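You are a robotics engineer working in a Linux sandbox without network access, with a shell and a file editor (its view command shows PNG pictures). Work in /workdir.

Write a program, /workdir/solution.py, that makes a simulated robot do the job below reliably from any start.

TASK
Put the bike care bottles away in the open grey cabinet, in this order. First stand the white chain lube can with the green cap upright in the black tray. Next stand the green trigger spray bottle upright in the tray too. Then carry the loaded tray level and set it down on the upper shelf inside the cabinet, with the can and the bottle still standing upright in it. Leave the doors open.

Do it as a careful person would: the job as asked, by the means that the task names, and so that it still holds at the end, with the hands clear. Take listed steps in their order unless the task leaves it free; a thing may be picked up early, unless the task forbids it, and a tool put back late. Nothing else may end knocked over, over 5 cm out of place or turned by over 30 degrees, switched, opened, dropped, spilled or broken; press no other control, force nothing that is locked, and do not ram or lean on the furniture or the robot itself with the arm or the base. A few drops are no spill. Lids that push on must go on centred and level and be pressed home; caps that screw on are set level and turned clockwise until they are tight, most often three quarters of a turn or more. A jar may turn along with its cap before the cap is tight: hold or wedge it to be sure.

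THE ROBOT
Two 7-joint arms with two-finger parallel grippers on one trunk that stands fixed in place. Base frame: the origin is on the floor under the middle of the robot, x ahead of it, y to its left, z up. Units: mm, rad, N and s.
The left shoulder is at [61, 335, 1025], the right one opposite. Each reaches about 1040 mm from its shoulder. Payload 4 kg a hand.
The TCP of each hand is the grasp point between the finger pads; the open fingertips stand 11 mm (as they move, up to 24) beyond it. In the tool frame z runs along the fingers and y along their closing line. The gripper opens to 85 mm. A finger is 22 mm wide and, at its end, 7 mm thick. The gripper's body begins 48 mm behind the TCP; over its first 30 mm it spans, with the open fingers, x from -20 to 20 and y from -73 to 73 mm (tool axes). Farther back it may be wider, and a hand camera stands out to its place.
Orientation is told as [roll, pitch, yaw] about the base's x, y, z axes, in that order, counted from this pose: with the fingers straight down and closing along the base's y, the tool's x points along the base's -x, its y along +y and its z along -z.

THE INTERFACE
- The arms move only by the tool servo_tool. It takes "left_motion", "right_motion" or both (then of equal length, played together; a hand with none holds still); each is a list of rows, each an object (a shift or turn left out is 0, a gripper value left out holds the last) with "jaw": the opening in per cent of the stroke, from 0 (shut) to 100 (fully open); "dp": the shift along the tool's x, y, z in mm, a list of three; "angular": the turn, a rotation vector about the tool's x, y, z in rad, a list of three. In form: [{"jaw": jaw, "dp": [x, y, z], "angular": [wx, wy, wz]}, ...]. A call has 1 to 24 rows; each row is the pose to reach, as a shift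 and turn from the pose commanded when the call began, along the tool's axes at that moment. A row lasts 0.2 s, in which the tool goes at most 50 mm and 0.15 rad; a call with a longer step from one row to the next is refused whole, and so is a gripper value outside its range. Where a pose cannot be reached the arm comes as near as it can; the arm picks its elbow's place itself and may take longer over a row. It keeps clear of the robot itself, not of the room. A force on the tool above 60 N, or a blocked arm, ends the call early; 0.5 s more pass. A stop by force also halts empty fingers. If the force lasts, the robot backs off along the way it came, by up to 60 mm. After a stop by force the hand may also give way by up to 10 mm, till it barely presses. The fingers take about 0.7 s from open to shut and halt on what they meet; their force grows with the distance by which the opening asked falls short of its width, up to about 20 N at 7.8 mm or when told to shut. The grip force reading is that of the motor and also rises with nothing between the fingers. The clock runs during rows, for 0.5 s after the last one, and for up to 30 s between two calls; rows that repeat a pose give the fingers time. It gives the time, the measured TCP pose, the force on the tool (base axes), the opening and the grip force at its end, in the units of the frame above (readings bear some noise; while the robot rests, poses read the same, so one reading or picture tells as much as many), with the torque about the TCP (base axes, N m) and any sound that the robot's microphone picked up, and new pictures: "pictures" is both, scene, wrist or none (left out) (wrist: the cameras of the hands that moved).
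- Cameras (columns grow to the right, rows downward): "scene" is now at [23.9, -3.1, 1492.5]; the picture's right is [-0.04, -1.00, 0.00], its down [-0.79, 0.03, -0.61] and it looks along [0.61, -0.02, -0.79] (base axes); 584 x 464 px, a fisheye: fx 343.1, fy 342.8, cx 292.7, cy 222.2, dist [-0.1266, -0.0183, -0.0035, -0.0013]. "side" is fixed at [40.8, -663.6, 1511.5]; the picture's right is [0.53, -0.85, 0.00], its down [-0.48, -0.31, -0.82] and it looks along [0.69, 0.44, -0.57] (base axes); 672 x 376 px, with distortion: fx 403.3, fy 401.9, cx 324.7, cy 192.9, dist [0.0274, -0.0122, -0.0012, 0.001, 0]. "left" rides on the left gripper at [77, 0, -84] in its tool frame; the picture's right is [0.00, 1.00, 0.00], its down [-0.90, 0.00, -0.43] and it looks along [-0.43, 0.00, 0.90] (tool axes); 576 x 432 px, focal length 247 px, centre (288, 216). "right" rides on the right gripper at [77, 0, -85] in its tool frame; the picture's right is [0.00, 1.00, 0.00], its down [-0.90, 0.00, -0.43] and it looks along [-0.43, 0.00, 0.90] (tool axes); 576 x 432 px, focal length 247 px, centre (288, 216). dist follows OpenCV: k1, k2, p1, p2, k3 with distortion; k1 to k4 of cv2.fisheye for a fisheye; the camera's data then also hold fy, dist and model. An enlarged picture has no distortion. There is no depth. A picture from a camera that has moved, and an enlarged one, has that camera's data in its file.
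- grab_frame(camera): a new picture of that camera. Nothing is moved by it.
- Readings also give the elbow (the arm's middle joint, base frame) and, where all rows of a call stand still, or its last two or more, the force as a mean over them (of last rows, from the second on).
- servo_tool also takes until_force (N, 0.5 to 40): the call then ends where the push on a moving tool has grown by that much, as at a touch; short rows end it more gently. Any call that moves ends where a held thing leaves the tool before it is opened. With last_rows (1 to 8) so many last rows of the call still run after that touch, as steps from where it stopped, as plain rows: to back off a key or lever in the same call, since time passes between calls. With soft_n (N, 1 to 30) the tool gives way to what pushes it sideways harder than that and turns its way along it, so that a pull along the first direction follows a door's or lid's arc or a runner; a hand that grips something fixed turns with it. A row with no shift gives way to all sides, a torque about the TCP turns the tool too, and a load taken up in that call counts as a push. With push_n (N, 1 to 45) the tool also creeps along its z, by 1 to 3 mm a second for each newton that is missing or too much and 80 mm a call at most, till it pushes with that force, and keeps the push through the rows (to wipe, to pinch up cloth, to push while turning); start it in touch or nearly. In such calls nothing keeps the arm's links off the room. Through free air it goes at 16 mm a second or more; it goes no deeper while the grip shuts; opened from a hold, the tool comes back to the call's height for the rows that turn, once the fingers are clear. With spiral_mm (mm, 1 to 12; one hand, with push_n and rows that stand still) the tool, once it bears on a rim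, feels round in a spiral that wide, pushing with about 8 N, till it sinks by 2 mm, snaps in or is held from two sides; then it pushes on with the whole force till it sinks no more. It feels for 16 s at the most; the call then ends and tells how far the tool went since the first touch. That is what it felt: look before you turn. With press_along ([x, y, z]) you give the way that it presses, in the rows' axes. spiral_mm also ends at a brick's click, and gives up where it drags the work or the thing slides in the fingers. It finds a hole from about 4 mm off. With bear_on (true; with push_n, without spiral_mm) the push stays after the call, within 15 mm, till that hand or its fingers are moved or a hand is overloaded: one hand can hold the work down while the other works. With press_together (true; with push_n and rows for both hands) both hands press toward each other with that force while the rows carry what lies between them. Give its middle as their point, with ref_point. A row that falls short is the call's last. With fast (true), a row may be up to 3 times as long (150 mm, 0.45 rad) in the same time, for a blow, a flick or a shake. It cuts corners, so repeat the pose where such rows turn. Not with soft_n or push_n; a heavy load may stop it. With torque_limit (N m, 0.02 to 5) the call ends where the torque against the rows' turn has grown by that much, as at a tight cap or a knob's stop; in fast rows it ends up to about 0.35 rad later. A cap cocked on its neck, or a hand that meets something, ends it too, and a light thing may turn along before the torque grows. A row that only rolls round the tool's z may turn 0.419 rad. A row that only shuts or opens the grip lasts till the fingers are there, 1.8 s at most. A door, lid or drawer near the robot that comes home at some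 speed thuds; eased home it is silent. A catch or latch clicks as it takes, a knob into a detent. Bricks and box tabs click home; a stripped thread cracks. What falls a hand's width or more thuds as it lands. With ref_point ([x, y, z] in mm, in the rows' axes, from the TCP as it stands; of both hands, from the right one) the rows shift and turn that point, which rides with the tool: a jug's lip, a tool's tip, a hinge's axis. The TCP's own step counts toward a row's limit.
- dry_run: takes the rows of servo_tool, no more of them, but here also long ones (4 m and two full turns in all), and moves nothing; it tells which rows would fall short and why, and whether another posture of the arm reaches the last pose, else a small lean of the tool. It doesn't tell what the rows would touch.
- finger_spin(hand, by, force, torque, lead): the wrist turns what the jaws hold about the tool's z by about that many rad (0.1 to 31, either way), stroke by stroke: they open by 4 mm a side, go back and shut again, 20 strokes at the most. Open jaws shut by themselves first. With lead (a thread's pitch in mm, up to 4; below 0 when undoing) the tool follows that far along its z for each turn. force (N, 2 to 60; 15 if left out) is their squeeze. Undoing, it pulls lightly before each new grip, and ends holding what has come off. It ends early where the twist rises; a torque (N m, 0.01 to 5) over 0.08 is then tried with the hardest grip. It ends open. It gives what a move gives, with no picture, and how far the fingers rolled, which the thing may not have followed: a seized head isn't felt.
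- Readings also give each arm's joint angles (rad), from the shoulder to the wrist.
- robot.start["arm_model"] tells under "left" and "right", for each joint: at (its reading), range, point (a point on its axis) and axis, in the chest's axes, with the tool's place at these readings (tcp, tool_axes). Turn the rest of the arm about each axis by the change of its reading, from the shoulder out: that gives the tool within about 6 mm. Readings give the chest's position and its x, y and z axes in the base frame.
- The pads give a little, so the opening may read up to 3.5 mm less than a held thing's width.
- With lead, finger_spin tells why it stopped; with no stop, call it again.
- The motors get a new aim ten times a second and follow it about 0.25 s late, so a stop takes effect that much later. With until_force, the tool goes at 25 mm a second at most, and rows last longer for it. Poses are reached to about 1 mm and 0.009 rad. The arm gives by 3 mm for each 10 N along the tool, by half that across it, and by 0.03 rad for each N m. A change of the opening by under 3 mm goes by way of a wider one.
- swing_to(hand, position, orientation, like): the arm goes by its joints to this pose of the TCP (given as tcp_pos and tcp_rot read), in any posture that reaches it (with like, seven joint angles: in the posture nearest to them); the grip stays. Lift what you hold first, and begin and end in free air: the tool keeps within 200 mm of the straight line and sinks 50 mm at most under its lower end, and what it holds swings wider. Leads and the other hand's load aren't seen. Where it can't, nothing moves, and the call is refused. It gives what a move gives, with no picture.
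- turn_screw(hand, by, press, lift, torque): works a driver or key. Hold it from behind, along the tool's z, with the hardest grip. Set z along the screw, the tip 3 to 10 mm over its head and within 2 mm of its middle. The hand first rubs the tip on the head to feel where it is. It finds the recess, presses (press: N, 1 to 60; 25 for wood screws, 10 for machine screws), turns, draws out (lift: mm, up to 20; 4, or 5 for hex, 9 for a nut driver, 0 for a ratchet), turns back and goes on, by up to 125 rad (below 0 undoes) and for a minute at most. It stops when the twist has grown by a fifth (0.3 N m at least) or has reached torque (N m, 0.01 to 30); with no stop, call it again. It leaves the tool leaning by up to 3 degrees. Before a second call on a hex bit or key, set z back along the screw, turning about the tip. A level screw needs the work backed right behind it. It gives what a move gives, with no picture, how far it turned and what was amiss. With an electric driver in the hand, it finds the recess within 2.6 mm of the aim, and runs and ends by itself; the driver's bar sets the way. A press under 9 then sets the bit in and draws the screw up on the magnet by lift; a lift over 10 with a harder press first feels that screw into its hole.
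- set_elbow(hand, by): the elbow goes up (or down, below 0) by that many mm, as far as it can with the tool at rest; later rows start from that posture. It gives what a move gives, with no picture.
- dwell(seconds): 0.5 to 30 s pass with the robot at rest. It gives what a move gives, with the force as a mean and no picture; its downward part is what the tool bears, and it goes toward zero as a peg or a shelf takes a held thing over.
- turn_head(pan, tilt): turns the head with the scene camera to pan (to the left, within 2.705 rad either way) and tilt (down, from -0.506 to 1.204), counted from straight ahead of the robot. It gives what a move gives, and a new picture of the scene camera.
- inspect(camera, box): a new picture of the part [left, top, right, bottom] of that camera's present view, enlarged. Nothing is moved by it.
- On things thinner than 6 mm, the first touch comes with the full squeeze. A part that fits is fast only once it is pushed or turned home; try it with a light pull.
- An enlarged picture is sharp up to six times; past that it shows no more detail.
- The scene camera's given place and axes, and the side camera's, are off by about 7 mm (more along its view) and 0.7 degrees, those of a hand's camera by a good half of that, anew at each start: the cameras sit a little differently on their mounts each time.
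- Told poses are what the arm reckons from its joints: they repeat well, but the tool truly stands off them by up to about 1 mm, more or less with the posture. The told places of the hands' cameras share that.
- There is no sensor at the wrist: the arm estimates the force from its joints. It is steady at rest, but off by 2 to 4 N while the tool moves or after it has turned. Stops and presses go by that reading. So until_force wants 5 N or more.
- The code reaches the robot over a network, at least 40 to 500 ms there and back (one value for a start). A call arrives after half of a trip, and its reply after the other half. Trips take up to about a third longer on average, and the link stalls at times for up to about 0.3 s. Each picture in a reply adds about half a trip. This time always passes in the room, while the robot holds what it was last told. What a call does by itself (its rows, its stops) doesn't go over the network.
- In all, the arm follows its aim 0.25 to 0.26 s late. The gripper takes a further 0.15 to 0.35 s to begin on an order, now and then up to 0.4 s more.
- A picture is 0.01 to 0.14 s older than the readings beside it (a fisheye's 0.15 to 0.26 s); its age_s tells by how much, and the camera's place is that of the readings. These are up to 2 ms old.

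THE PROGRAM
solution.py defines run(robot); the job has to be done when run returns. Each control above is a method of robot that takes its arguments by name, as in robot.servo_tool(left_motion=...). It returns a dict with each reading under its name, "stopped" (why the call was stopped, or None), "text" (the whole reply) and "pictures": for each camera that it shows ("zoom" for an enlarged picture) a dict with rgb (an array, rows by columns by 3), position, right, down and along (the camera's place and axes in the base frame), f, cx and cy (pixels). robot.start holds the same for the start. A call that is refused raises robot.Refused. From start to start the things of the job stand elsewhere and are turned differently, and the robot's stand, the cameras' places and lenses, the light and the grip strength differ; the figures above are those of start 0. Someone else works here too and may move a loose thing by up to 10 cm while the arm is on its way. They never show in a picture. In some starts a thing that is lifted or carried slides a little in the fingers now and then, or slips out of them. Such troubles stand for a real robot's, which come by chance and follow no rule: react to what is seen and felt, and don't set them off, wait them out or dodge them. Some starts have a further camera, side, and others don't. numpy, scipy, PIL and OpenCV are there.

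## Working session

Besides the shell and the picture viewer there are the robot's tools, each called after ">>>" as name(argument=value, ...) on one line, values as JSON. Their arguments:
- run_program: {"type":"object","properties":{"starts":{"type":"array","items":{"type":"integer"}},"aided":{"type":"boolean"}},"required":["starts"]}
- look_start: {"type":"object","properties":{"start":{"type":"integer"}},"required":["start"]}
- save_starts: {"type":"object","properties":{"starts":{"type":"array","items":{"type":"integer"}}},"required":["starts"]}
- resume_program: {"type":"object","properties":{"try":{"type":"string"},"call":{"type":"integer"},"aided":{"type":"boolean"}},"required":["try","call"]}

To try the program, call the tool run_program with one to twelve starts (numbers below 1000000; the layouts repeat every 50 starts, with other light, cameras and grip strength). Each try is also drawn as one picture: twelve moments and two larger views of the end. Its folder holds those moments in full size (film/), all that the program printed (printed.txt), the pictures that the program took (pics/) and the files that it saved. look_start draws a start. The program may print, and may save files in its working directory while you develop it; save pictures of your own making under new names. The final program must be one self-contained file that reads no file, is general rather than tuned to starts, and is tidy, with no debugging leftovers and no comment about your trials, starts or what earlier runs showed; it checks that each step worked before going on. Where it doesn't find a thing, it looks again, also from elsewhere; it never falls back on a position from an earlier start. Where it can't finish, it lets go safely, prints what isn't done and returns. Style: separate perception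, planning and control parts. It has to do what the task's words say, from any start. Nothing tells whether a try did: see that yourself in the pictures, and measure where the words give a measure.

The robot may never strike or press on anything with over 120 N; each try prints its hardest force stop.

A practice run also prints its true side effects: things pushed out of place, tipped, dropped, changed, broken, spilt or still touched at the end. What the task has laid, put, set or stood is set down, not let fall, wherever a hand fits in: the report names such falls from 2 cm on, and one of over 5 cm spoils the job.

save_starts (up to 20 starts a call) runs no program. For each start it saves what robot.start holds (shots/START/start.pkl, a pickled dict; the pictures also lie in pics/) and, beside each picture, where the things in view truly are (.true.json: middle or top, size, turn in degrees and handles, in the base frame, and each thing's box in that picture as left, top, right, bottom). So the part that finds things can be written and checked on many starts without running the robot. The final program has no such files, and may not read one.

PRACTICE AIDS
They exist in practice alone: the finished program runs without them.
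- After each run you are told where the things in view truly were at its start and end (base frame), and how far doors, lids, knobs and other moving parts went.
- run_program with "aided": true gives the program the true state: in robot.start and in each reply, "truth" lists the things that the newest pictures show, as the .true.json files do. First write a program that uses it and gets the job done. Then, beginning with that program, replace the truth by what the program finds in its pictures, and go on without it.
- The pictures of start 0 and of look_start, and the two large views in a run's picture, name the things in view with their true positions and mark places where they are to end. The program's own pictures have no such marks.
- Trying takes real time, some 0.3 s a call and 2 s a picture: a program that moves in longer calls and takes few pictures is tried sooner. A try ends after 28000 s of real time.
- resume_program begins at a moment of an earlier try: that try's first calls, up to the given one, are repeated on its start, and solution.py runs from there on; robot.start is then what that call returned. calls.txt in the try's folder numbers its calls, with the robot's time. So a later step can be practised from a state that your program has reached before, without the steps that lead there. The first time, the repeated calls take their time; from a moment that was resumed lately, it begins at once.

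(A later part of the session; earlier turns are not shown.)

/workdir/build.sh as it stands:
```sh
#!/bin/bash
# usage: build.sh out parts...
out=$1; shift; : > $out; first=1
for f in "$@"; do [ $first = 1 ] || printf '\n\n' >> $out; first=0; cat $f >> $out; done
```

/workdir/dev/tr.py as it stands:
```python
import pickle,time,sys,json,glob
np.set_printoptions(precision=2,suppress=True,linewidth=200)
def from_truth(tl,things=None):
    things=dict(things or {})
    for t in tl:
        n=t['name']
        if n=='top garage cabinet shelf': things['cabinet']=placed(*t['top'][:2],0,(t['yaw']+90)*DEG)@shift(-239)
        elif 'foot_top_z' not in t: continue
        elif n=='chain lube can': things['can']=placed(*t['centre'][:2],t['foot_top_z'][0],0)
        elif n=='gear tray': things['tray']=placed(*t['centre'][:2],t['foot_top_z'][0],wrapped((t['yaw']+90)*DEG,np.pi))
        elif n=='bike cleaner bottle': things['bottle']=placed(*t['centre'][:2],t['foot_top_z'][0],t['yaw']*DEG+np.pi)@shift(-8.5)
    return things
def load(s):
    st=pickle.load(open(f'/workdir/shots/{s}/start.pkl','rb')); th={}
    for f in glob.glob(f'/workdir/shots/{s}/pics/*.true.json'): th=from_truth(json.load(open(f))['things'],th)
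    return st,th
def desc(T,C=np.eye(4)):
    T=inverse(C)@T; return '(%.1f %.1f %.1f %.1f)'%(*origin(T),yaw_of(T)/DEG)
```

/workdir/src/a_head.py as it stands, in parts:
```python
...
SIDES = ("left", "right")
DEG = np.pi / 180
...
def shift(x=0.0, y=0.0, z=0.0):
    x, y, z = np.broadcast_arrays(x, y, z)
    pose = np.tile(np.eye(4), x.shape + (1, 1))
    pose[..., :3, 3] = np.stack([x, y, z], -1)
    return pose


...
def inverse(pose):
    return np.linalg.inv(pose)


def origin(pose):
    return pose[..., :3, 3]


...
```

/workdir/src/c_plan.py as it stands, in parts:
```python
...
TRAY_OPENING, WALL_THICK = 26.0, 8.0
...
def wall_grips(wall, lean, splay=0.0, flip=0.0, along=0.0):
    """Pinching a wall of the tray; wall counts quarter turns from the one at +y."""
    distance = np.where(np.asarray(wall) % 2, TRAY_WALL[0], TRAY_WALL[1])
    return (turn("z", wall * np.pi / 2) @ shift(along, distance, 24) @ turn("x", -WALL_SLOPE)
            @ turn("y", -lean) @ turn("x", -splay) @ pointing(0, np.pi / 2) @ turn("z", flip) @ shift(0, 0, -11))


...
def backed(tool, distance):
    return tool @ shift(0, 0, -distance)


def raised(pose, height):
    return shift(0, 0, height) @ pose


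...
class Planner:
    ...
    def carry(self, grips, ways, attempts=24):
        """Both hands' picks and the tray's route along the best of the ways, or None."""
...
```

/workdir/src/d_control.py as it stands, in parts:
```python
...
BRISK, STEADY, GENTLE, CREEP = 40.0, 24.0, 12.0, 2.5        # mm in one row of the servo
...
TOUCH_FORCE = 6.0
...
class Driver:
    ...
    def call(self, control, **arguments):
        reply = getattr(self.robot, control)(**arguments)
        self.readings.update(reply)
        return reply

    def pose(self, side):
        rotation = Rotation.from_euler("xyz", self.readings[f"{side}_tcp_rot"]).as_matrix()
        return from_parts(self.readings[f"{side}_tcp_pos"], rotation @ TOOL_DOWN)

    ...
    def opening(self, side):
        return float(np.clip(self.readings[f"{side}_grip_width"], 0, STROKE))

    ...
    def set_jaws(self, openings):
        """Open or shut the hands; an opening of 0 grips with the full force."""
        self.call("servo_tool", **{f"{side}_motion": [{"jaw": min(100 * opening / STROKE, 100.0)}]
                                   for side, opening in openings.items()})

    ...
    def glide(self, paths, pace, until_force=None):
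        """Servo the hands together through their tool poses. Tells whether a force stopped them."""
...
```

>>> run_program(starts=[0,3], aided=true)

```text
start 0: the program ran to its end; ended at 168 s after 100 calls; force stops 0; side effects: none; picture: runs/011_start0/film.png
truly, at the start (base frame, mm): chain lube can middle [851.0, -21.0, 981.0], turned -170.0 degrees; gear tray top [637.0, -148.0, 903.0], turned 110.0 degrees; bike cleaner bottle middle [875.0, -400.0, 1012.0], turned -172.0 degrees; gear tray middle [637.0, -148.0, 917.0], turned 110.0 degrees; top garage cabinet shelf top [777.0, -120.0, 482.0], turned -90.0 degrees; lid middle [851.0, -21.0, 1053.0], turned -170.0 degrees
truly, at the end (base frame, mm): chain lube can middle [710.0, -164.0, 567.0], turned 175.0 degrees; gear tray top [662.0, -163.0, 485.0], turned 89.0 degrees; bike cleaner bottle middle [633.0, -163.0, 598.0], turned 179.0 degrees; gear tray middle [662.0, -163.0, 499.0], turned 89.0 degrees; top garage cabinet shelf top [777.0, -120.0, 482.0], turned -90.0 degrees; lid middle [710.0, -164.0, 639.0], turned 175.0 degrees; masking tape middle [826.0, -224.0, 494.0], turned -88.0 degrees; funnel middle [864.0, -7.0, 544.0], turned -96.0 degrees; right garage cabinet door middle [369.0, -506.0, 470.0], turned to 105.0 degrees (shut 0.0, open 105.0); left garage cabinet door middle [369.0, 265.0, 470.0], turned to 105.0 degrees (shut 0.0, open 105.0)
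truly, parts that move: bike cleaner bottle trigger turns from 0 (shut) to 20 (open) degrees: -0 at the start, -0 to -0 on the way, -0 at the end; right garage cabinet door turns from 0 (shut) to 105 (open) degrees: 105 at the start, 105 to 105 on the way, 105 at the end; left garage cabinet door turns from 0 (shut) to 105 (open) degrees: 105 at the start, 105 to 105 on the way, 105 at the end
44.0)'} {'chain lube can': 1, 'bike cleaner bottle': 1, 'gear tray': 1, 'lid': 1}
   w [8.3, 10.9] F [[-3.6, -1.9, -4.3], [0.5, 0.2, -6.4]] ['(1.9 1.5 1.3 0.8)', '(-0.6 2.0 3.9 1.8)'] el [[255.9, 121.0, 1333.0], [171.1, -363.0, 1428.8]]
  look carry3 t=144 {'can': '(-120.0 31.0 829.0 0.0)', 'bottle': '(-181.1 -28.9 828.0 44.0)', 'tray': '(-152.0 -3.0 823.0 44.0)'} {'chain lube can': 1, 'bike cleaner bottle': 1, 'gear tray': 1, 'lid': 1}
   w [9.0, 10.2] F [[-3.7, 0.2, -5.2], [1.2, -2.4, -6.6]] ['(1.2 1.5 2.9 0.5)', '(1.2 2.0 3.5 1.3)'] el [[276.0, 75.0, 1280.2], [268.9, -397.1, 1383.9]]
  look carry4 t=147 {'can': '(-101.0 31.0 788.0 0.0)', 'bottle': '(-162.1 -29.9 787.0 44.0)', 'tray': '(-135.0 -3.0 783.0 44.0)'} {'chain lube can': 1, 'bike cleaner bottle': 1, 'gear tray': 1, 'lid': 1}
   w [9.0, 9.9] F [[-4.3, 1.6, -5.3], [3.3, -2.6, -6.1]] ['(1.9 1.6 1.2 1.0)', '(1.4 1.3 1.8 0.9)'] el [[290.0, 63.0, 1255.0], [316.2, -405.9, 1349.9]]
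  look carry5 t=151 {'can': '(-101.0 31.0 628.0 0.0)', 'bottle': '(-162.1 -29.9 626.0 44.0)', 'tray': '(-134.0 -2.0 622.0 44.0)'} {'chain lube can': 1, 'bike cleaner bottle': 1, 'gear tray': 1, 'lid': 1}
   w [9.0, 9.9] F [[-5.4, 0.8, -4.4], [2.0, -3.7, -5.3]] ['(1.2 1.8 3.0 1.1)', '(1.1 1.8 2.1 1.0)'] el [[297.0, 0.9, 1136.1], [440.9, -403.9, 1186.9]]
  look carry6 t=155 {'can': '(4.0 -43.0 514.0 0.0)', 'bottle': '(-82.5 -40.7 512.0 -2.0)', 'tray': '(-42.0 -41.0 507.0 -2.0)'} {'chain lube can': 1, 'bike cleaner bottle': 1, 'gear tray': 1, 'lid': 1}
   w [8.0, 9.9] F [[-5.2, 0.9, -6.1], [1.2, -4.0, -6.7]] ['(2.6 2.0 2.5 1.9)', '(-0.9 1.0 2.1 1.6)'] el [[393.1, 76.9, 1072.0], [477.0, -381.1, 1013.2]]
  look carry7 t=159 {'can': '(171.0 -42.0 505.0 0.0)', 'bottle': '(85.5 -40.9 504.0 -1.0)', 'tray': '(124.0 -42.0 499.0 -1.0)'} {'chain lube can': 1, 'bike cleaner bottle': 1, 'gear tray': 1, 'lid': 1}
   w [8.3, 9.9] F [[-3.6, 3.0, -7.1], [-0.4, -4.4, -7.0]] ['(1.9 2.4 2.2 1.1)', '(0.2 1.6 1.9 1.4)'] el [[421.0, 117.0, 1057.1], [475.1, -381.0, 1070.0]]
True
  look down t=163 {'can': '(171.0 -42.0 488.0 0.0)', 'bottle': '(84.5 -40.9 486.0 -1.0)', 'tray': '(124.0 -42.0 482.0 -1.0)'} {'chain lube can': 1, 'bike cleaner bottle': 1, 'gear tray': 1, 'lid': 1}
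   w [8.3, 9.9] F [[-0.7, 2.2, 0.0], [2.0, -3.6, -3.0]] ['(1.8 2.9 1.8 1.2)', '(0.5 1.9 1.6 1.2)'] el [[421.1, 114.1, 1041.0], [477.0, -381.0, 1051.2]]
  look end t=168 {'can': '(172.0 -44.0 486.0 0.0)', 'bottle': '(86.5 -42.9 486.0 -1.0)', 'tray': '(124.0 -43.0 482.0 -1.0)'} {}

start 3: the program ran to its end; ended at 229 s after 127 calls; force stops 0; side effects: none; picture: runs/011_start3/film.png
truly, at the start (base frame, mm): chain lube can middle [799.0, 163.0, 981.0], turned -65.0 degrees; gear tray top [771.0, -84.0, 903.0], turned -53.0 degrees; bike cleaner bottle middle [885.0, -343.0, 1012.0], turned 125.0 degrees; gear tray middle [771.0, -84.0, 917.0], turned -53.0 degrees; top garage cabinet shelf top [777.0, -120.0, 482.0], turned -90.0 degrees
truly, at the end (base frame, mm): chain lube can middle [704.0, -162.0, 567.0], turned -67.0 degrees; gear tray top [658.0, -160.0, 485.0], turned -92.0 degrees; bike cleaner bottle middle [629.0, -160.0, 598.0], turned 177.0 degrees; gear tray middle [658.0, -160.0, 499.0], turned -92.0 degrees; top garage cabinet shelf top [777.0, -120.0, 482.0], turned -90.0 degrees; bike cleaner bottle trigger middle [660.0, -161.0, 666.0], turned to -0.0 degrees (shut 0.0, open 20.0); lid middle [704.0, -162.0, 639.0], turned -67.0 degrees; masking tape middle [826.0, -224.0, 494.0], turned -88.0 degrees; funnel middle [887.0, -7.0, 544.0], turned -96.0 degrees; right garage cabinet door middle [369.0, -506.0, 470.0], turned to 105.0 degrees (shut 0.0, open 105.0); left garage cabinet door middle [369.0, 265.0, 470.0], turned to 105.0 degrees (shut 0.0, open 105.0)
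truly, parts that move: bike cleaner bottle trigger turns from 0 (shut) to 20 (open) degrees: -0 at the start, -0 to -0 on the way, -0 at the end; right garage cabinet door turns from 0 (shut) to 105 (open) degrees: 105 at the start, 105 to 105 on the way, 105 at the end; left garage cabinet door turns from 0 (shut) to 105 (open) degrees: 105 at the start, 105 to 105 on the way, 105 at the end
 lube can': 2, 'bike cleaner bottle': 2, 'gear tray': 2, 'lid': 2}
   w [7.6, 11.2] F [[0.4, -7.4, -3.6], [-1.5, 5.7, -4.6]] ['(1.4 1.5 8.2 1.5)', '(1.3 0.4 3.8 2.5)'] el [[244.0, 128.1, 1345.0], [207.1, -226.0, 1405.0]]
  look carry3 t=204 {'can': '(-121.0 29.0 828.0 0.0)', 'bottle': '(-183.2 -28.8 825.0 43.0)', 'tray': '(-152.0 -3.0 819.0 43.0)'} {'chain lube can': 2, 'bike cleaner bottle': 2, 'gear tray': 2, 'lid': 2}
   w [6.3, 11.2] F [[-2.0, -3.8, -1.5], [0.9, 2.3, -7.2]] ['(0.8 1.8 6.2 2.0)', '(2.4 -0.0 6.6 2.3)'] el [[267.0, 79.1, 1292.1], [312.1, -200.1, 1335.9]]
  look carry4 t=207 {'can': '(-102.0 30.0 786.0 0.0)', 'bottle': '(-164.3 -26.7 785.0 42.0)', 'tray': '(-135.0 -3.0 779.0 43.0)'} {'chain lube can': 2, 'bike cleaner bottle': 2, 'gear tray': 2, 'lid': 2}
   w [6.3, 11.2] F [[-4.6, -1.9, -2.0], [1.2, 0.5, -7.2]] ['(3.0 2.2 5.5 1.9)', '(2.4 0.2 4.6 1.7)'] el [[277.9, 61.9, 1265.0], [351.0, -189.0, 1295.2]]
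  look carry5 t=211 {'can': '(-103.0 29.0 625.0 0.0)', 'bottle': '(-166.4 -25.6 625.0 41.0)', 'tray': '(-135.0 -3.0 618.0 41.0)'} {'chain lube can': 3, 'bike cleaner bottle': 3, 'gear tray': 3, 'lid': 3}
   w [5.6, 11.9] F [[-8.6, 1.1, -2.3], [6.8, -1.8, -6.0]] ['(3.5 1.9 4.6 3.6)', '(-0.0 0.5 7.5 3.7)'] el [[290.0, -1.0, 1144.9], [445.1, -190.0, 1122.9]]
  look carry6 t=216 {'can': '(2.0 -41.0 508.0 0.0)', 'bottle': '(-81.5 -36.4 509.0 -4.0)', 'tray': '(-46.0 -40.0 502.0 -3.0)'} {'chain lube can': 2, 'bike cleaner bottle': 2, 'gear tray': 2, 'lid': 2}
   w [5.6, 11.6] F [[-7.5, 3.8, -2.6], [4.1, -3.8, -6.3]] ['(10.6 2.1 11.7 3.3)', '(-0.2 -0.2 5.1 2.7)'] el [[382.1, 64.8, 1080.1], [455.0, -185.0, 1009.0]]
  look carry7 t=220 {'can': '(165.0 -38.0 495.0 0.0)', 'bottle': '(81.5 -34.7 496.0 -2.0)', 'tray': '(119.0 -40.0 490.0 -2.0)'} {'chain lube can': 3, 'bike cleaner bottle': 3, 'gear tray': 3, 'lid': 3}
   w [5.3, 11.6] F [[-4.6, 7.4, -0.1], [1.6, -9.3, -8.3]] ['(10.2 2.9 14.8 2.1)', '(0.8 -0.3 6.0 2.4)'] el [[414.1, 107.0, 1063.9], [462.1, -210.0, 1054.0]]
True
  look down t=224 {'can': '(166.0 -40.0 488.0 0.0)', 'bottle': '(82.5 -37.7 488.0 -2.0)', 'tray': '(120.0 -41.0 482.0 -1.0)'} {'chain lube can': 2, 'bike cleaner bottle': 2, 'gear tray': 2, 'lid': 2}
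   w [5.3, 10.9] F [[-0.4, -1.2, -3.9], [2.8, 2.4, -7.1]] ['(10.4 2.7 15.2 1.5)', '(2.6 -0.5 3.7 0.7)'] el [[409.9, 97.9, 1057.1], [463.1, -208.8, 1045.1]]
  look end t=228 {'can': '(166.0 -42.0 486.0 0.0)', 'bottle': '(82.5 -39.6 486.0 -3.0)', 'tray': '(120.0 -40.0 482.0 -2.0)'} {}
```

```bash
cd /workdir; for s in 0 3; do sed -e "s/{'chain lube can[^}]*}//" runs/011_start$s/printed.txt | cut -c1-210 | sed -n 1,75p | grep -v "carry[3-9]" | head -62; echo; done
```

```text
{'can': '(313.0 99.0 900.0 0.0)', 'bottle': '(328.6 -281.2 900.0 8.0)', 'tray': '(99.0 -28.0 900.0 20.0)'}
place (99.0 -28.0 900.0 20.0)
can left comfort 1.00 z [ 0.48 -0.84 -0.26] plan 0.8s stops 2
  lifted w 65.6 65.6 load [6.]
  look lifted t=40 {'can': '(313.0 99.0 952.0 0.0)'} {}
  SLID [ 0.16 -0.32  0.3 ]
  look hover t=43 {'can': '(143.0 -12.0 955.0 0.0)'} {}
  SLID [-0.33  0.06  0.69] 65.6
  down True (0.3 0.4 1.4 -0.0) [-1.7, 1.4, -2.4]
  look down t=50 {'can': '(144.0 -12.0 904.0 0.0)'} {}
bottle right comfort 1.00 z [ 0.8   0.46 -0.39] plan 0.3s stops 1
  lifted w 62.7 62.7 load [6.6]
  look lifted t=76 {'bottle': '(329.6 -281.3 951.0 9.0)'} {}
  SLID [-0.74 -0.37 -0.01]
  look hover t=80 {'bottle': '(63.0 -39.9 955.0 20.0)'} {}
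  SLID [ 0.3  -0.45  0.  ] 62.7
  down True (0.0 0.2 0.9 0.1) [1.5, -0.8, -4.7]
  look down t=87 {'bottle': '(63.0 -40.9 904.0 20.0)'} {}
{'can': '(47.8 -0.4 4.0 -20.0)', 'bottle': '(-38.2 0.2 4.0 0.0)', 'tray': '(-0.0 0.0 0.0 -0.0)'}
carry 0.84 6.0s ['(-152.8 0.0 920.0 45.0)', '(-134.8 0.0 785.0 45.0)', '(-40.0 -40.0 510.0 0.0)', '(125.0 -40.0 482.0 0.0)'] [np.float64(0.58), np.float64(0.63)]
  look shut t=134 {'can': '(144.0 -13.0 904.0 0.0)', 'tray': '(99.0 -30.0 900.0 19.0)'} {}
   w [9.3, 9.9] F [[-2.7, 3.2, -1.0], [0.9, -4.3, -0.8]] ['(0.7 1.9 0.0 1.0)', '(0.7 1.9 0.0 1.0)'] el [[366.9, 226.0, 1293.0], [281.1, -359.1, 1382.0]]
  look carry1 t=136 {'can': '(143.0 -12.0 922.0 0.0)', 'bottle': '(63.0 -40.9 922.0 20.0)', 'tray': '(98.0 -29.0 917.0 20.0)'} 
   w [9.0, 9.9] F [[-2.5, 2.5, -5.9], [0.4, -4.8, -6.0]] ['(0.7 1.4 -0.4 -0.0)', '(1.7 1.3 1.9 -0.0)'] el [[362.0, 230.1, 1300.2], [269.0, -352.9, 1389.1]]
  look carry2 t=141 {'can': '(-120.0 32.0 926.0 0.0)', 'bottle': '(-181.1 -27.9 926.0 44.0)', 'tray': '(-153.0 -2.0 921.0 44.0)'} 
   w [8.3, 10.9] F [[-3.6, -1.9, -4.3], [0.5, 0.2, -6.4]] ['(1.9 1.5 1.3 0.8)', '(-0.6 2.0 3.9 1.8)'] el [[255.9, 121.0, 1333.0], [171.1, -363.0, 1428.8]]
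   w [9.0, 10.2] F [[-3.7, 0.2, -5.2], [1.2, -2.4, -6.6]] ['(1.2 1.5 2.9 0.5)', '(1.2 2.0 3.5 1.3)'] el [[276.0, 75.0, 1280.2], [268.9, -397.1, 1383.9]]
   w [9.0, 9.9] F [[-4.3, 1.6, -5.3], [3.3, -2.6, -6.1]] ['(1.9 1.6 1.2 1.0)', '(1.4 1.3 1.8 0.9)'] el [[290.0, 63.0, 1255.0], [316.2, -405.9, 1349.9]]
   w [9.0, 9.9] F [[-5.4, 0.8, -4.4], [2.0, -3.7, -5.3]] ['(1.2 1.8 3.0 1.1)', '(1.1 1.8 2.1 1.0)'] el [[297.0, 0.9, 1136.1], [440.9, -403.9, 1186.9]]
   w [8.0, 9.9] F [[-5.2, 0.9, -6.1], [1.2, -4.0, -6.7]] ['(2.6 2.0 2.5 1.9)', '(-0.9 1.0 2.1 1.6)'] el [[393.1, 76.9, 1072.0], [477.0, -381.1, 1013.2]]
   w [8.3, 9.9] F [[-3.6, 3.0, -7.1], [-0.4, -4.4, -7.0]] ['(1.9 2.4 2.2 1.1)', '(0.2 1.6 1.9 1.4)'] el [[421.0, 117.0, 1057.1], [475.1, -381.0, 1070.0]]
True
  look down t=163 {'can': '(171.0 -42.0 488.0 0.0)', 'bottle': '(84.5 -40.9 486.0 -1.0)', 'tray': '(124.0 -42.0 482.0 -1.0)'} 
   w [8.3, 9.9] F [[-0.7, 2.2, 0.0], [2.0, -3.6, -3.0]] ['(1.8 2.9 1.8 1.2)', '(0.5 1.9 1.6 1.2)'] el [[421.1, 114.1, 1041.0], [477.0, -381.0, 1051.2]]
  look end t=168 {'can': '(172.0 -44.0 486.0 0.0)', 'bottle': '(86.5 -42.9 486.0 -1.0)', 'tray': '(124.0 -43.0 482.0 -1.0)'} {}

{'can': '(261.0 283.0 900.0 0.0)', 'bottle': '(342.1 -216.0 900.0 -55.0)', 'tray': '(233.0 36.0 900.0 37.0)'}
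place (105.0 40.0 900.0 0.0)
tray right comfort 1.00 z [ 0.77  0.1  -0.63] plan 0.7s stops 1
  look shut t=39 {'tray': '(229.0 40.0 900.0 37.0)'} {'gear tray': 2}
  lifted w 4.0 4.0 load [1.]
  look lifted t=43 {'tray': '(228.0 39.0 910.0 37.0)'} {'gear tray': 2}
  SLID [ 0.5  0.8 -0.2]
  look hover t=46 {'tray': '(124.0 41.0 900.0 0.0)'} {'gear tray': 2}
  SLID [-19.6   -0.92  11.14] 4.3
  down True (-0.4 -0.3 11.0 0.0) [0.0, -0.2, 0.7]
  look down t=48 {} {'gear tray': 2}
  look left t=52 {'tray': '(124.0 42.0 900.0 0.0)'} {}
can left comfort 1.00 z [ 0.64 -0.64 -0.44] plan 0.6s stops 1
  lifted w 65.7 65.7 load [2.3]
  look lifted t=77 {'can': '(262.0 283.0 952.0 0.0)'} {}
  SLID [-0.63  0.07  0.  ]
  look hover t=81 {'can': '(171.0 42.0 955.0 0.0)'} {}
  SLID [-0.3 -0.6  0. ] 65.7
  down True (-0.7 -0.3 0.9 0.0) [-1.0, -0.4, -0.5]
  look down t=88 {'can': '(171.0 41.0 904.0 0.0)', 'tray': '(124.0 41.0 900.0 0.0)'} {}
bottle right comfort 1.00 z [ 0.65  0.65 -0.39] plan 0.4s stops 1
  look shut t=115 {'bottle': '(344.7 -217.4 900.0 -51.0)'} {}
  lifted w 68.3 45.2 load [5.5]
  look lifted t=120 {'bottle': '(347.0 -217.0 901.0 -45.0)'} {'bike cleaner bottle': 1}
  SLID [-1.86 -0.78 50.42]
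  look regrip t=124 {'bottle': '(349.0 -215.0 900.0 -45.0)'} {}
  look shut t=128 {'bottle': '(351.5 -214.5 900.0 -40.0)'} {}
  lifted w 68.0 68.0 load [6.9]
  look lifted t=133 {'bottle': '(352.5 -214.5 951.0 -40.0)'} {'bike cleaner bottle': 1}
  SLID [-0.55 -0.66  0.69]
  look hover t=138 {'bottle': '(86.5 42.0 954.0 -0.0)'} {'bike cleaner bottle': 1}
  SLID [ 0.91 -0.51  0.43] 68.0
  down True (0.5 0.1 1.2 0.0) [-0.3, -0.5, -5.4]
  look down t=145 {'bottle': '(86.5 41.0 904.0 -0.0)'} {}
  look left t=148 {'bottle': '(87.5 41.0 904.0 -0.0)'} {}
{'can': '(47.0 0.0 4.0 0.0)', 'bottle': '(-36.5 0.0 4.0 -0.0)', 'tray': '(0.0 0.0 0.0 0.0)'}
carry 0.81 7.6s ['(-152.8 0.0 920.0 45.0)', '(-134.8 0.0 785.0 45.0)', '(-40.0 -40.0 510.0 0.0)', '(125.0 -40.0 482.0 0.0)'] [np.float64(0.58), np.float64(0.63)]
  look shut t=192 {'bottle': '(86.5 40.0 904.0 -0.0)'} {}
   w [9.2, 9.6] F [[-1.4, 3.4, 0.1], [0.4, -2.6, -1.0]] ['(0.0 0.0 0.0 -0.0)', '(0.0 0.0 0.0 -0.0)'] el [[370.8, 345.0, 1308.2], [233.9, -102.0, 1332.1]]
  look carry1 t=195 {'can': '(169.0 44.0 919.0 0.0)', 'bottle': '(84.5 48.4 920.0 -3.0)', 'tray': '(122.0 43.0 912.0 -3.0)'} 
   w [7.6, 11.2] F [[-2.0, 3.1, -5.3], [1.3, -2.5, -5.9]] ['(2.0 -1.4 4.3 3.0)', '(2.4 -1.4 7.4 2.9)'] el [[364.0, 347.0, 1314.9], [224.1, -110.1, 1343.8]]
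  look carry2 t=201 {'can': '(-123.0 29.0 926.0 0.0)', 'bottle': '(-184.2 -29.8 924.0 43.0)', 'tray': '(-156.0 -1.0 919.0 43.0)'} 
   w [7.6, 11.2] F [[0.4, -7.4, -3.6], [-1.5, 5.7, -4.6]] ['(1.4 1.5 8.2 1.5)', '(1.3 0.4 3.8 2.5)'] el [[244.0, 128.1, 1345.0], [207.1, -226.0, 1405.0]]
   w [6.3, 11.2] F [[-2.0, -3.8, -1.5], [0.9, 2.3, -7.2]] ['(0.8 1.8 6.2 2.0)', '(2.4 -0.0 6.6 2.3)'] el [[267.0, 79.1, 1292.1], [312.1, -200.1, 1335.9]]
   w [6.3, 11.2] F [[-4.6, -1.9, -2.0], [1.2, 0.5, -7.2]] ['(3.0 2.2 5.5 1.9)', '(2.4 0.2 4.6 1.7)'] el [[277.9, 61.9, 1265.0], [351.0, -189.0, 1295.2]]
   w [5.6, 11.9] F [[-8.6, 1.1, -2.3], [6.8, -1.8, -6.0]] ['(3.5 1.9 4.6 3.6)', '(-0.0 0.5 7.5 3.7)'] el [[290.0, -1.0, 1144.9], [445.1, -190.0, 1122.9]]
   w [5.6, 11.6] F [[-7.5, 3.8, -2.6], [4.1, -3.8, -6.3]] ['(10.6 2.1 11.7 3.3)', '(-0.2 -0.2 5.1 2.7)'] el [[382.1, 64.8, 1080.1], [455.0, -185.0, 1009.0]]
   w [5.3, 11.6] F [[-4.6, 7.4, -0.1], [1.6, -9.3, -8.3]] ['(10.2 2.9 14.8 2.1)', '(0.8 -0.3 6.0 2.4)'] el [[414.1, 107.0, 1063.9], [462.1, -210.0, 1054.0]]
True
  look down t=224 {'can': '(166.0 -40.0 488.0 0.0)', 'bottle': '(82.5 -37.7 488.0 -2.0)', 'tray': '(120.0 -41.0 482.0 -1.0)'} 
   w [5.3, 10.9] F [[-0.4, -1.2, -3.9], [2.8, 2.4, -7.1]] ['(10.4 2.7 15.2 1.5)', '(2.6 -0.5 3.7 0.7)'] el [[409.9, 97.9, 1057.1], [463.1, -208.8, 1045.1]]
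  look end t=228 {'can': '(166.0 -42.0 486.0 0.0)', 'bottle': '(82.5 -39.6 486.0 -3.0)', 'tray': '(120.0 -40.0 482.0 -2.0)'} {}
```

View /workdir/runs/011_start3/film.png

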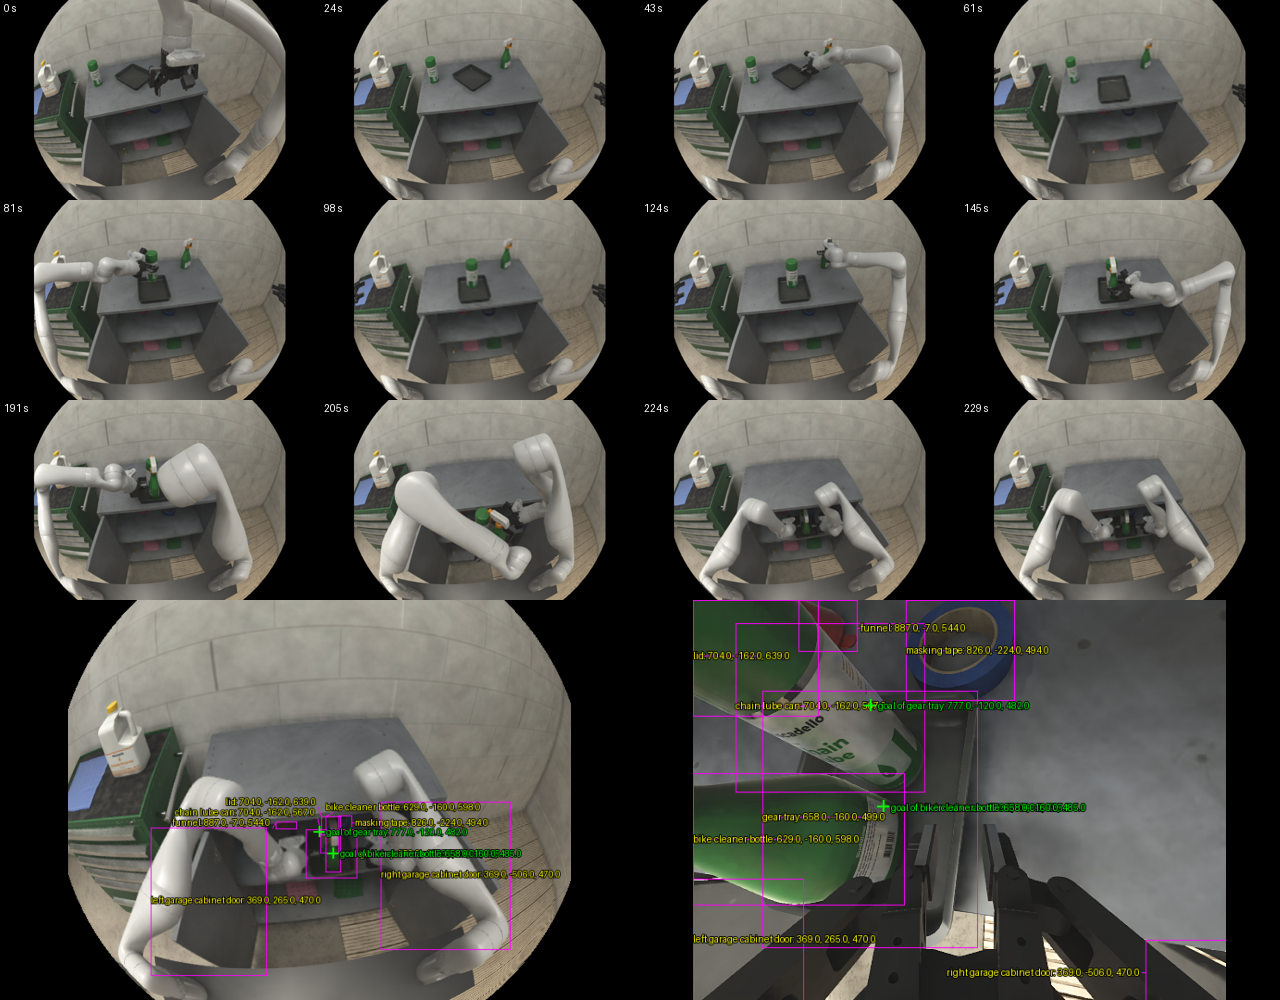

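```bash
cd /workdir
sed -n 92,108p runs/011_start3/calls.txt
cat > dev/e5.py <<'EOF'
def run(robot):
    class D(Driver):
        def __init__(s,robot): s.robot=robot; s.readings=dict(robot.start)
    d=D(robot)
    def truth(new=False):
        if new: d.call('grab_frame',camera='scene')
        return from_truth(d.readings['truth'])
    home=truth(True)['tray']
    def grips(splay): return {'left':wall_grips(0,36*DEG,splay,0.,-2),'right':wall_grips(2,-39*DEG,splay,np.pi,2)}
    for cycle,splay in enumerate((9,3,9,3)):
        T=truth(True)['tray']; g=grips(splay*DEG)
        d.glide({s:[backed(T@g[s],30),T@g[s]] for s in SIDES},STEADY); d.set_jaws({s:0 for s in SIDES})
        holds={s:inverse(T)@d.pose(s) for s in SIDES}
        def st(tag,new):
            th=truth(new); tl=[t.get('tilt') for t in d.readings['truth'] if t.get('tilt') is not None]
            print(tag,'t%.0f'%d.readings['t'],[d.opening(s) for s in SIDES],[origin(inverse(th['tray'])@d.pose(s)@inverse(holds[s])).round().tolist() for s in SIDES],tl,desc(th['bottle'],th['tray']))
        print('splay',splay+9); st('shut',True)
        up=raised(home,35)
        d.glide({s:[raised(T,35)@holds[s]] for s in SIDES},GENTLE); st('up old',False); st('up',True)
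        for k in range(4):
            d.glide({s:[up@shift(0,-60)@holds[s],up@shift(0,40)@holds[s],up@holds[s]] for s in SIDES},STEADY); st(k,True)
        T=truth()['tray']
        d.glide({s:[raised(d.pose(s),900-T[2,3]-6)] for s in SIDES},5.,TOUCH_FORCE); d.set_jaws({s:TRAY_OPENING for s in SIDES})
EOF
./build.sh solution.py src/a_head.py src/c_plan.py src/d_control.py dev/tr.py dev/e5.py
```

```text
92 181.9 s swing_to
93 185.1 s swing_to
94 188.3 s swing_to
95 188.4 s grab_frame
96 190.8 s servo_tool
97 190.9 s grab_frame
98 192.4 s servo_tool
99 192.5 s grab_frame
100 193.8 s dwell
101 195.2 s servo_tool
102 195.4 s grab_frame
103 196.7 s dwell
104 200.9 s servo_tool
105 201.1 s grab_frame
106 202.4 s dwell
107 204.4 s servo_tool
108 204.6 s grab_frame
```

>>> resume_program(try="011_start3", call=95, aided=true)

```text
start 3: the program ran to its end; ended at 276 s after 65 calls; force stops 0; side effects: none; picture: runs/012_start3/film.png
truly, at the start (base frame, mm): chain lube can middle [799.0, 163.0, 981.0], turned -65.0 degrees; gear tray top [771.0, -84.0, 903.0], turned -53.0 degrees; bike cleaner bottle middle [885.0, -343.0, 1012.0], turned 125.0 degrees; gear tray middle [771.0, -84.0, 917.0], turned -53.0 degrees; top garage cabinet shelf top [777.0, -120.0, 482.0], turned -90.0 degrees
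truly, at the end (base frame, mm): chain lube can middle [707.0, -81.0, 985.0], turned -65.0 degrees; gear tray top [660.0, -81.0, 903.0], turned -90.0 degrees; bike cleaner bottle middle [631.0, -81.0, 1016.0], turned 180.0 degrees; gear tray middle [660.0, -81.0, 917.0], turned -90.0 degrees; top garage cabinet shelf top [777.0, -120.0, 482.0], turned -90.0 degrees; lid middle [707.0, -81.0, 1057.0], turned -65.0 degrees; bike cleaner bottle trigger middle [662.0, -81.0, 1084.0], turned to -0.0 degrees (shut 0.0, open 20.0)
truly, parts that move: bike cleaner bottle trigger turns from 0 (shut) to 20 (open) degrees: -0 at the start, -0 to -0 on the way, -0 at the end; right garage cabinet door turns from 0 (shut) to 105 (open) degrees: 105 at the start, 105 to 105 on the way, 105 at the end
-0.0, 0.0, -0.0]] [0, 0, 0, 0] (-37.5 -1.0 4.0 -0.0)
up old t194 [7.6, 11.2] [[2.0, 1.0, 1.0], [3.0, 1.0, 4.0]] [1, 1, 1, 1] (-37.6 1.0 5.0 0.0)
up t194 [7.6, 11.2] [[2.0, 1.0, 0.0], [3.0, 1.0, 3.0]] [1, 1, 1, 1] (-37.6 1.0 5.0 0.0)
0 t197 [7.3, 10.9] [[3.0, 1.0, 6.0], [4.0, 0.0, 4.0]] [2, 2, 2, 2] (-38.6 1.0 5.0 0.0)
1 t200 [6.3, 11.2] [[3.0, 1.0, 6.0], [3.0, 1.0, 6.0]] [2, 2, 2, 2] (-38.6 3.0 6.0 0.0)
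2 t203 [6.9, 11.2] [[2.0, 2.0, 6.0], [3.0, 1.0, 6.0]] [2, 2, 2, 2] (-38.6 2.0 6.0 0.0)
3 t206 [6.3, 11.2] [[3.0, 1.0, 6.0], [3.0, 0.0, 6.0]] [2, 2, 2, 2] (-38.6 3.0 6.0 0.0)
splay 12
shut t214 [5.3, 5.9] [[-1.0, -0.0, -0.0], [-1.0, -0.0, 0.0]] [0, 0, 0, 0] (-37.5 -0.0 4.0 0.0)
up old t216 [5.6, 5.6] [[1.0, -0.0, 1.0], [-0.0, -0.0, 1.0]] [0, 1, 0, 0] (-37.5 1.5 4.0 -0.0)
up t216 [5.6, 5.6] [[1.0, -1.0, 1.0], [-0.0, -1.0, 1.0]] [0, 0, 0, 0] (-37.5 0.5 4.0 -0.0)
0 t219 [5.3, 5.9] [[1.0, 0.0, 2.0], [-0.0, 0.0, 3.0]] [1, 1, 1, 1] (-38.5 1.5 5.0 -0.0)
1 t222 [5.0, 5.9] [[-1.0, 0.0, 7.0], [-1.0, -0.0, 5.0]] [1, 1, 1, 1] (-38.5 2.0 6.0 0.0)
2 t225 [4.3, 6.3] [[0.0, 1.0, 7.0], [-0.0, -0.0, 6.0]] [2, 2, 2, 2] (-38.5 3.0 6.0 0.0)
3 t228 [4.3, 6.3] [[-0.0, 0.0, 7.0], [-0.0, -1.0, 7.0]] [2, 2, 2, 2] (-39.5 3.0 6.0 0.0)
splay 18
shut t235 [9.2, 9.2] [[0.0, 0.0, -0.0], [0.0, 0.0, 0.0]] [0, 0, 0, 0] (-37.5 -1.0 4.0 0.0)
up old t237 [9.6, 8.9] [[-0.0, 0.0, 1.0], [-0.0, 0.0, 0.0]] [0, 0, 0, 0] (-37.5 -1.0 5.0 0.0)
up t237 [9.6, 8.9] [[-0.0, 0.0, 0.0], [-0.0, 0.0, -1.0]] [0, 0, 0, 0] (-37.5 -1.0 4.0 0.0)
0 t240 [7.3, 9.9] [[-1.0, 2.0, 7.0], [-0.0, 1.0, 5.0]] [2, 2, 2, 2] (-37.5 3.0 6.0 -0.0)
1 t243 [6.3, 9.9] [[-1.0, 2.0, 7.0], [-1.0, 1.0, 7.0]] [2, 2, 2, 2] (-37.5 5.0 7.0 -0.0)
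2 t246 [6.9, 9.9] [[-1.0, 2.0, 7.0], [-1.0, 1.0, 7.0]] [2, 2, 2, 2] (-37.5 4.0 6.0 -0.0)
3 t250 [6.9, 8.9] [[0.0, 2.0, 7.0], [-1.0, 1.0, 10.0]] [2, 2, 2, 2] (-37.5 3.0 6.0 -0.0)
splay 12
shut t257 [5.3, 5.9] [[3.0, 1.0, 0.0], [3.0, 1.0, 0.0]] [0, 0, 0, 0] (-36.5 -0.5 4.0 -0.0)
up old t259 [5.0, 5.9] [[2.0, 2.0, -0.0], [3.0, 1.0, 2.0]] [1, 1, 1, 1] (-37.5 1.5 5.0 -0.0)
up t259 [5.0, 5.9] [[2.0, 2.0, -0.0], [3.0, 1.0, 2.0]] [1, 1, 1, 1] (-37.5 1.5 5.0 -0.0)
0 t262 [5.3, 5.6] [[2.0, 1.0, 1.0], [3.0, 1.0, 1.0]] [1, 1, 1, 1] (-37.5 -0.5 4.0 -0.0)
1 t265 [5.3, 5.3] [[3.0, 1.0, 2.0], [2.0, 0.0, 4.0]] [1, 1, 1, 1] (-37.5 -2.5 4.0 -0.0)
2 t268 [5.3, 5.3] [[2.0, 2.0, 7.0], [1.0, 1.0, 5.0]] [1, 1, 1, 1] (-38.5 -0.9 5.0 -1.0)
3 t272 [5.3, 5.3] [[3.0, 2.0, 5.0], [1.0, 1.0, 5.0]] [1, 1, 1, 1] (-38.5 -0.9 5.0 -1.0)
```

```bash
cd /workdir; cat runs/012_start3/printed.txt | cut -c1-200
```

```text
splay 18
shut t192 [9.2, 9.2] [[0.0, 0.0, 0.0], [-0.0, 0.0, -0.0]] [0, 0, 0, 0] (-37.5 -1.0 4.0 -0.0)
up old t194 [7.6, 11.2] [[2.0, 1.0, 1.0], [3.0, 1.0, 4.0]] [1, 1, 1, 1] (-37.6 1.0 5.0 0.0)
up t194 [7.6, 11.2] [[2.0, 1.0, 0.0], [3.0, 1.0, 3.0]] [1, 1, 1, 1] (-37.6 1.0 5.0 0.0)
0 t197 [7.3, 10.9] [[3.0, 1.0, 6.0], [4.0, 0.0, 4.0]] [2, 2, 2, 2] (-38.6 1.0 5.0 0.0)
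1 t200 [6.3, 11.2] [[3.0, 1.0, 6.0], [3.0, 1.0, 6.0]] [2, 2, 2, 2] (-38.6 3.0 6.0 0.0)
2 t203 [6.9, 11.2] [[2.0, 2.0, 6.0], [3.0, 1.0, 6.0]] [2, 2, 2, 2] (-38.6 2.0 6.0 0.0)
3 t206 [6.3, 11.2] [[3.0, 1.0, 6.0], [3.0, 0.0, 6.0]] [2, 2, 2, 2] (-38.6 3.0 6.0 0.0)
splay 12
shut t214 [5.3, 5.9] [[-1.0, -0.0, -0.0], [-1.0, -0.0, 0.0]] [0, 0, 0, 0] (-37.5 -0.0 4.0 0.0)
up old t216 [5.6, 5.6] [[1.0, -0.0, 1.0], [-0.0, -0.0, 1.0]] [0, 1, 0, 0] (-37.5 1.5 4.0 -0.0)
up t216 [5.6, 5.6] [[1.0, -1.0, 1.0], [-0.0, -1.0, 1.0]] [0, 0, 0, 0] (-37.5 0.5 4.0 -0.0)
0 t219 [5.3, 5.9] [[1.0, 0.0, 2.0], [-0.0, 0.0, 3.0]] [1, 1, 1, 1] (-38.5 1.5 5.0 -0.0)
1 t222 [5.0, 5.9] [[-1.0, 0.0, 7.0], [-1.0, -0.0, 5.0]] [1, 1, 1, 1] (-38.5 2.0 6.0 0.0)
2 t225 [4.3, 6.3] [[0.0, 1.0, 7.0], [-0.0, -0.0, 6.0]] [2, 2, 2, 2] (-38.5 3.0 6.0 0.0)
3 t228 [4.3, 6.3] [[-0.0, 0.0, 7.0], [-0.0, -1.0, 7.0]] [2, 2, 2, 2] (-39.5 3.0 6.0 0.0)
splay 18
shut t235 [9.2, 9.2] [[0.0, 0.0, -0.0], [0.0, 0.0, 0.0]] [0, 0, 0, 0] (-37.5 -1.0 4.0 0.0)
up old t237 [9.6, 8.9] [[-0.0, 0.0, 1.0], [-0.0, 0.0, 0.0]] [0, 0, 0, 0] (-37.5 -1.0 5.0 0.0)
up t237 [9.6, 8.9] [[-0.0, 0.0, 0.0], [-0.0, 0.0, -1.0]] [0, 0, 0, 0] (-37.5 -1.0 4.0 0.0)
0 t240 [7.3, 9.9] [[-1.0, 2.0, 7.0], [-0.0, 1.0, 5.0]] [2, 2, 2, 2] (-37.5 3.0 6.0 -0.0)
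1 t243 [6.3, 9.9] [[-1.0, 2.0, 7.0], [-1.0, 1.0, 7.0]] [2, 2, 2, 2] (-37.5 5.0 7.0 -0.0)
2 t246 [6.9, 9.9] [[-1.0, 2.0, 7.0], [-1.0, 1.0, 7.0]] [2, 2, 2, 2] (-37.5 4.0 6.0 -0.0)
3 t250 [6.9, 8.9] [[0.0, 2.0, 7.0], [-1.0, 1.0, 10.0]] [2, 2, 2, 2] (-37.5 3.0 6.0 -0.0)
splay 12
shut t257 [5.3, 5.9] [[3.0, 1.0, 0.0], [3.0, 1.0, 0.0]] [0, 0, 0, 0] (-36.5 -0.5 4.0 -0.0)
up old t259 [5.0, 5.9] [[2.0, 2.0, -0.0], [3.0, 1.0, 2.0]] [1, 1, 1, 1] (-37.5 1.5 5.0 -0.0)
up t259 [5.0, 5.9] [[2.0, 2.0, -0.0], [3.0, 1.0, 2.0]] [1, 1, 1, 1] (-37.5 1.5 5.0 -0.0)
0 t262 [5.3, 5.6] [[2.0, 1.0, 1.0], [3.0, 1.0, 1.0]] [1, 1, 1, 1] (-37.5 -0.5 4.0 -0.0)
1 t265 [5.3, 5.3] [[3.0, 1.0, 2.0], [2.0, 0.0, 4.0]] [1, 1, 1, 1] (-37.5 -2.5 4.0 -0.0)
2 t268 [5.3, 5.3] [[2.0, 2.0, 7.0], [1.0, 1.0, 5.0]] [1, 1, 1, 1] (-38.5 -0.9 5.0 -1.0)
3 t272 [5.3, 5.3] [[3.0, 2.0, 5.0], [1.0, 1.0, 5.0]] [1, 1, 1, 1] (-38.5 -0.9 5.0 -1.0)
```

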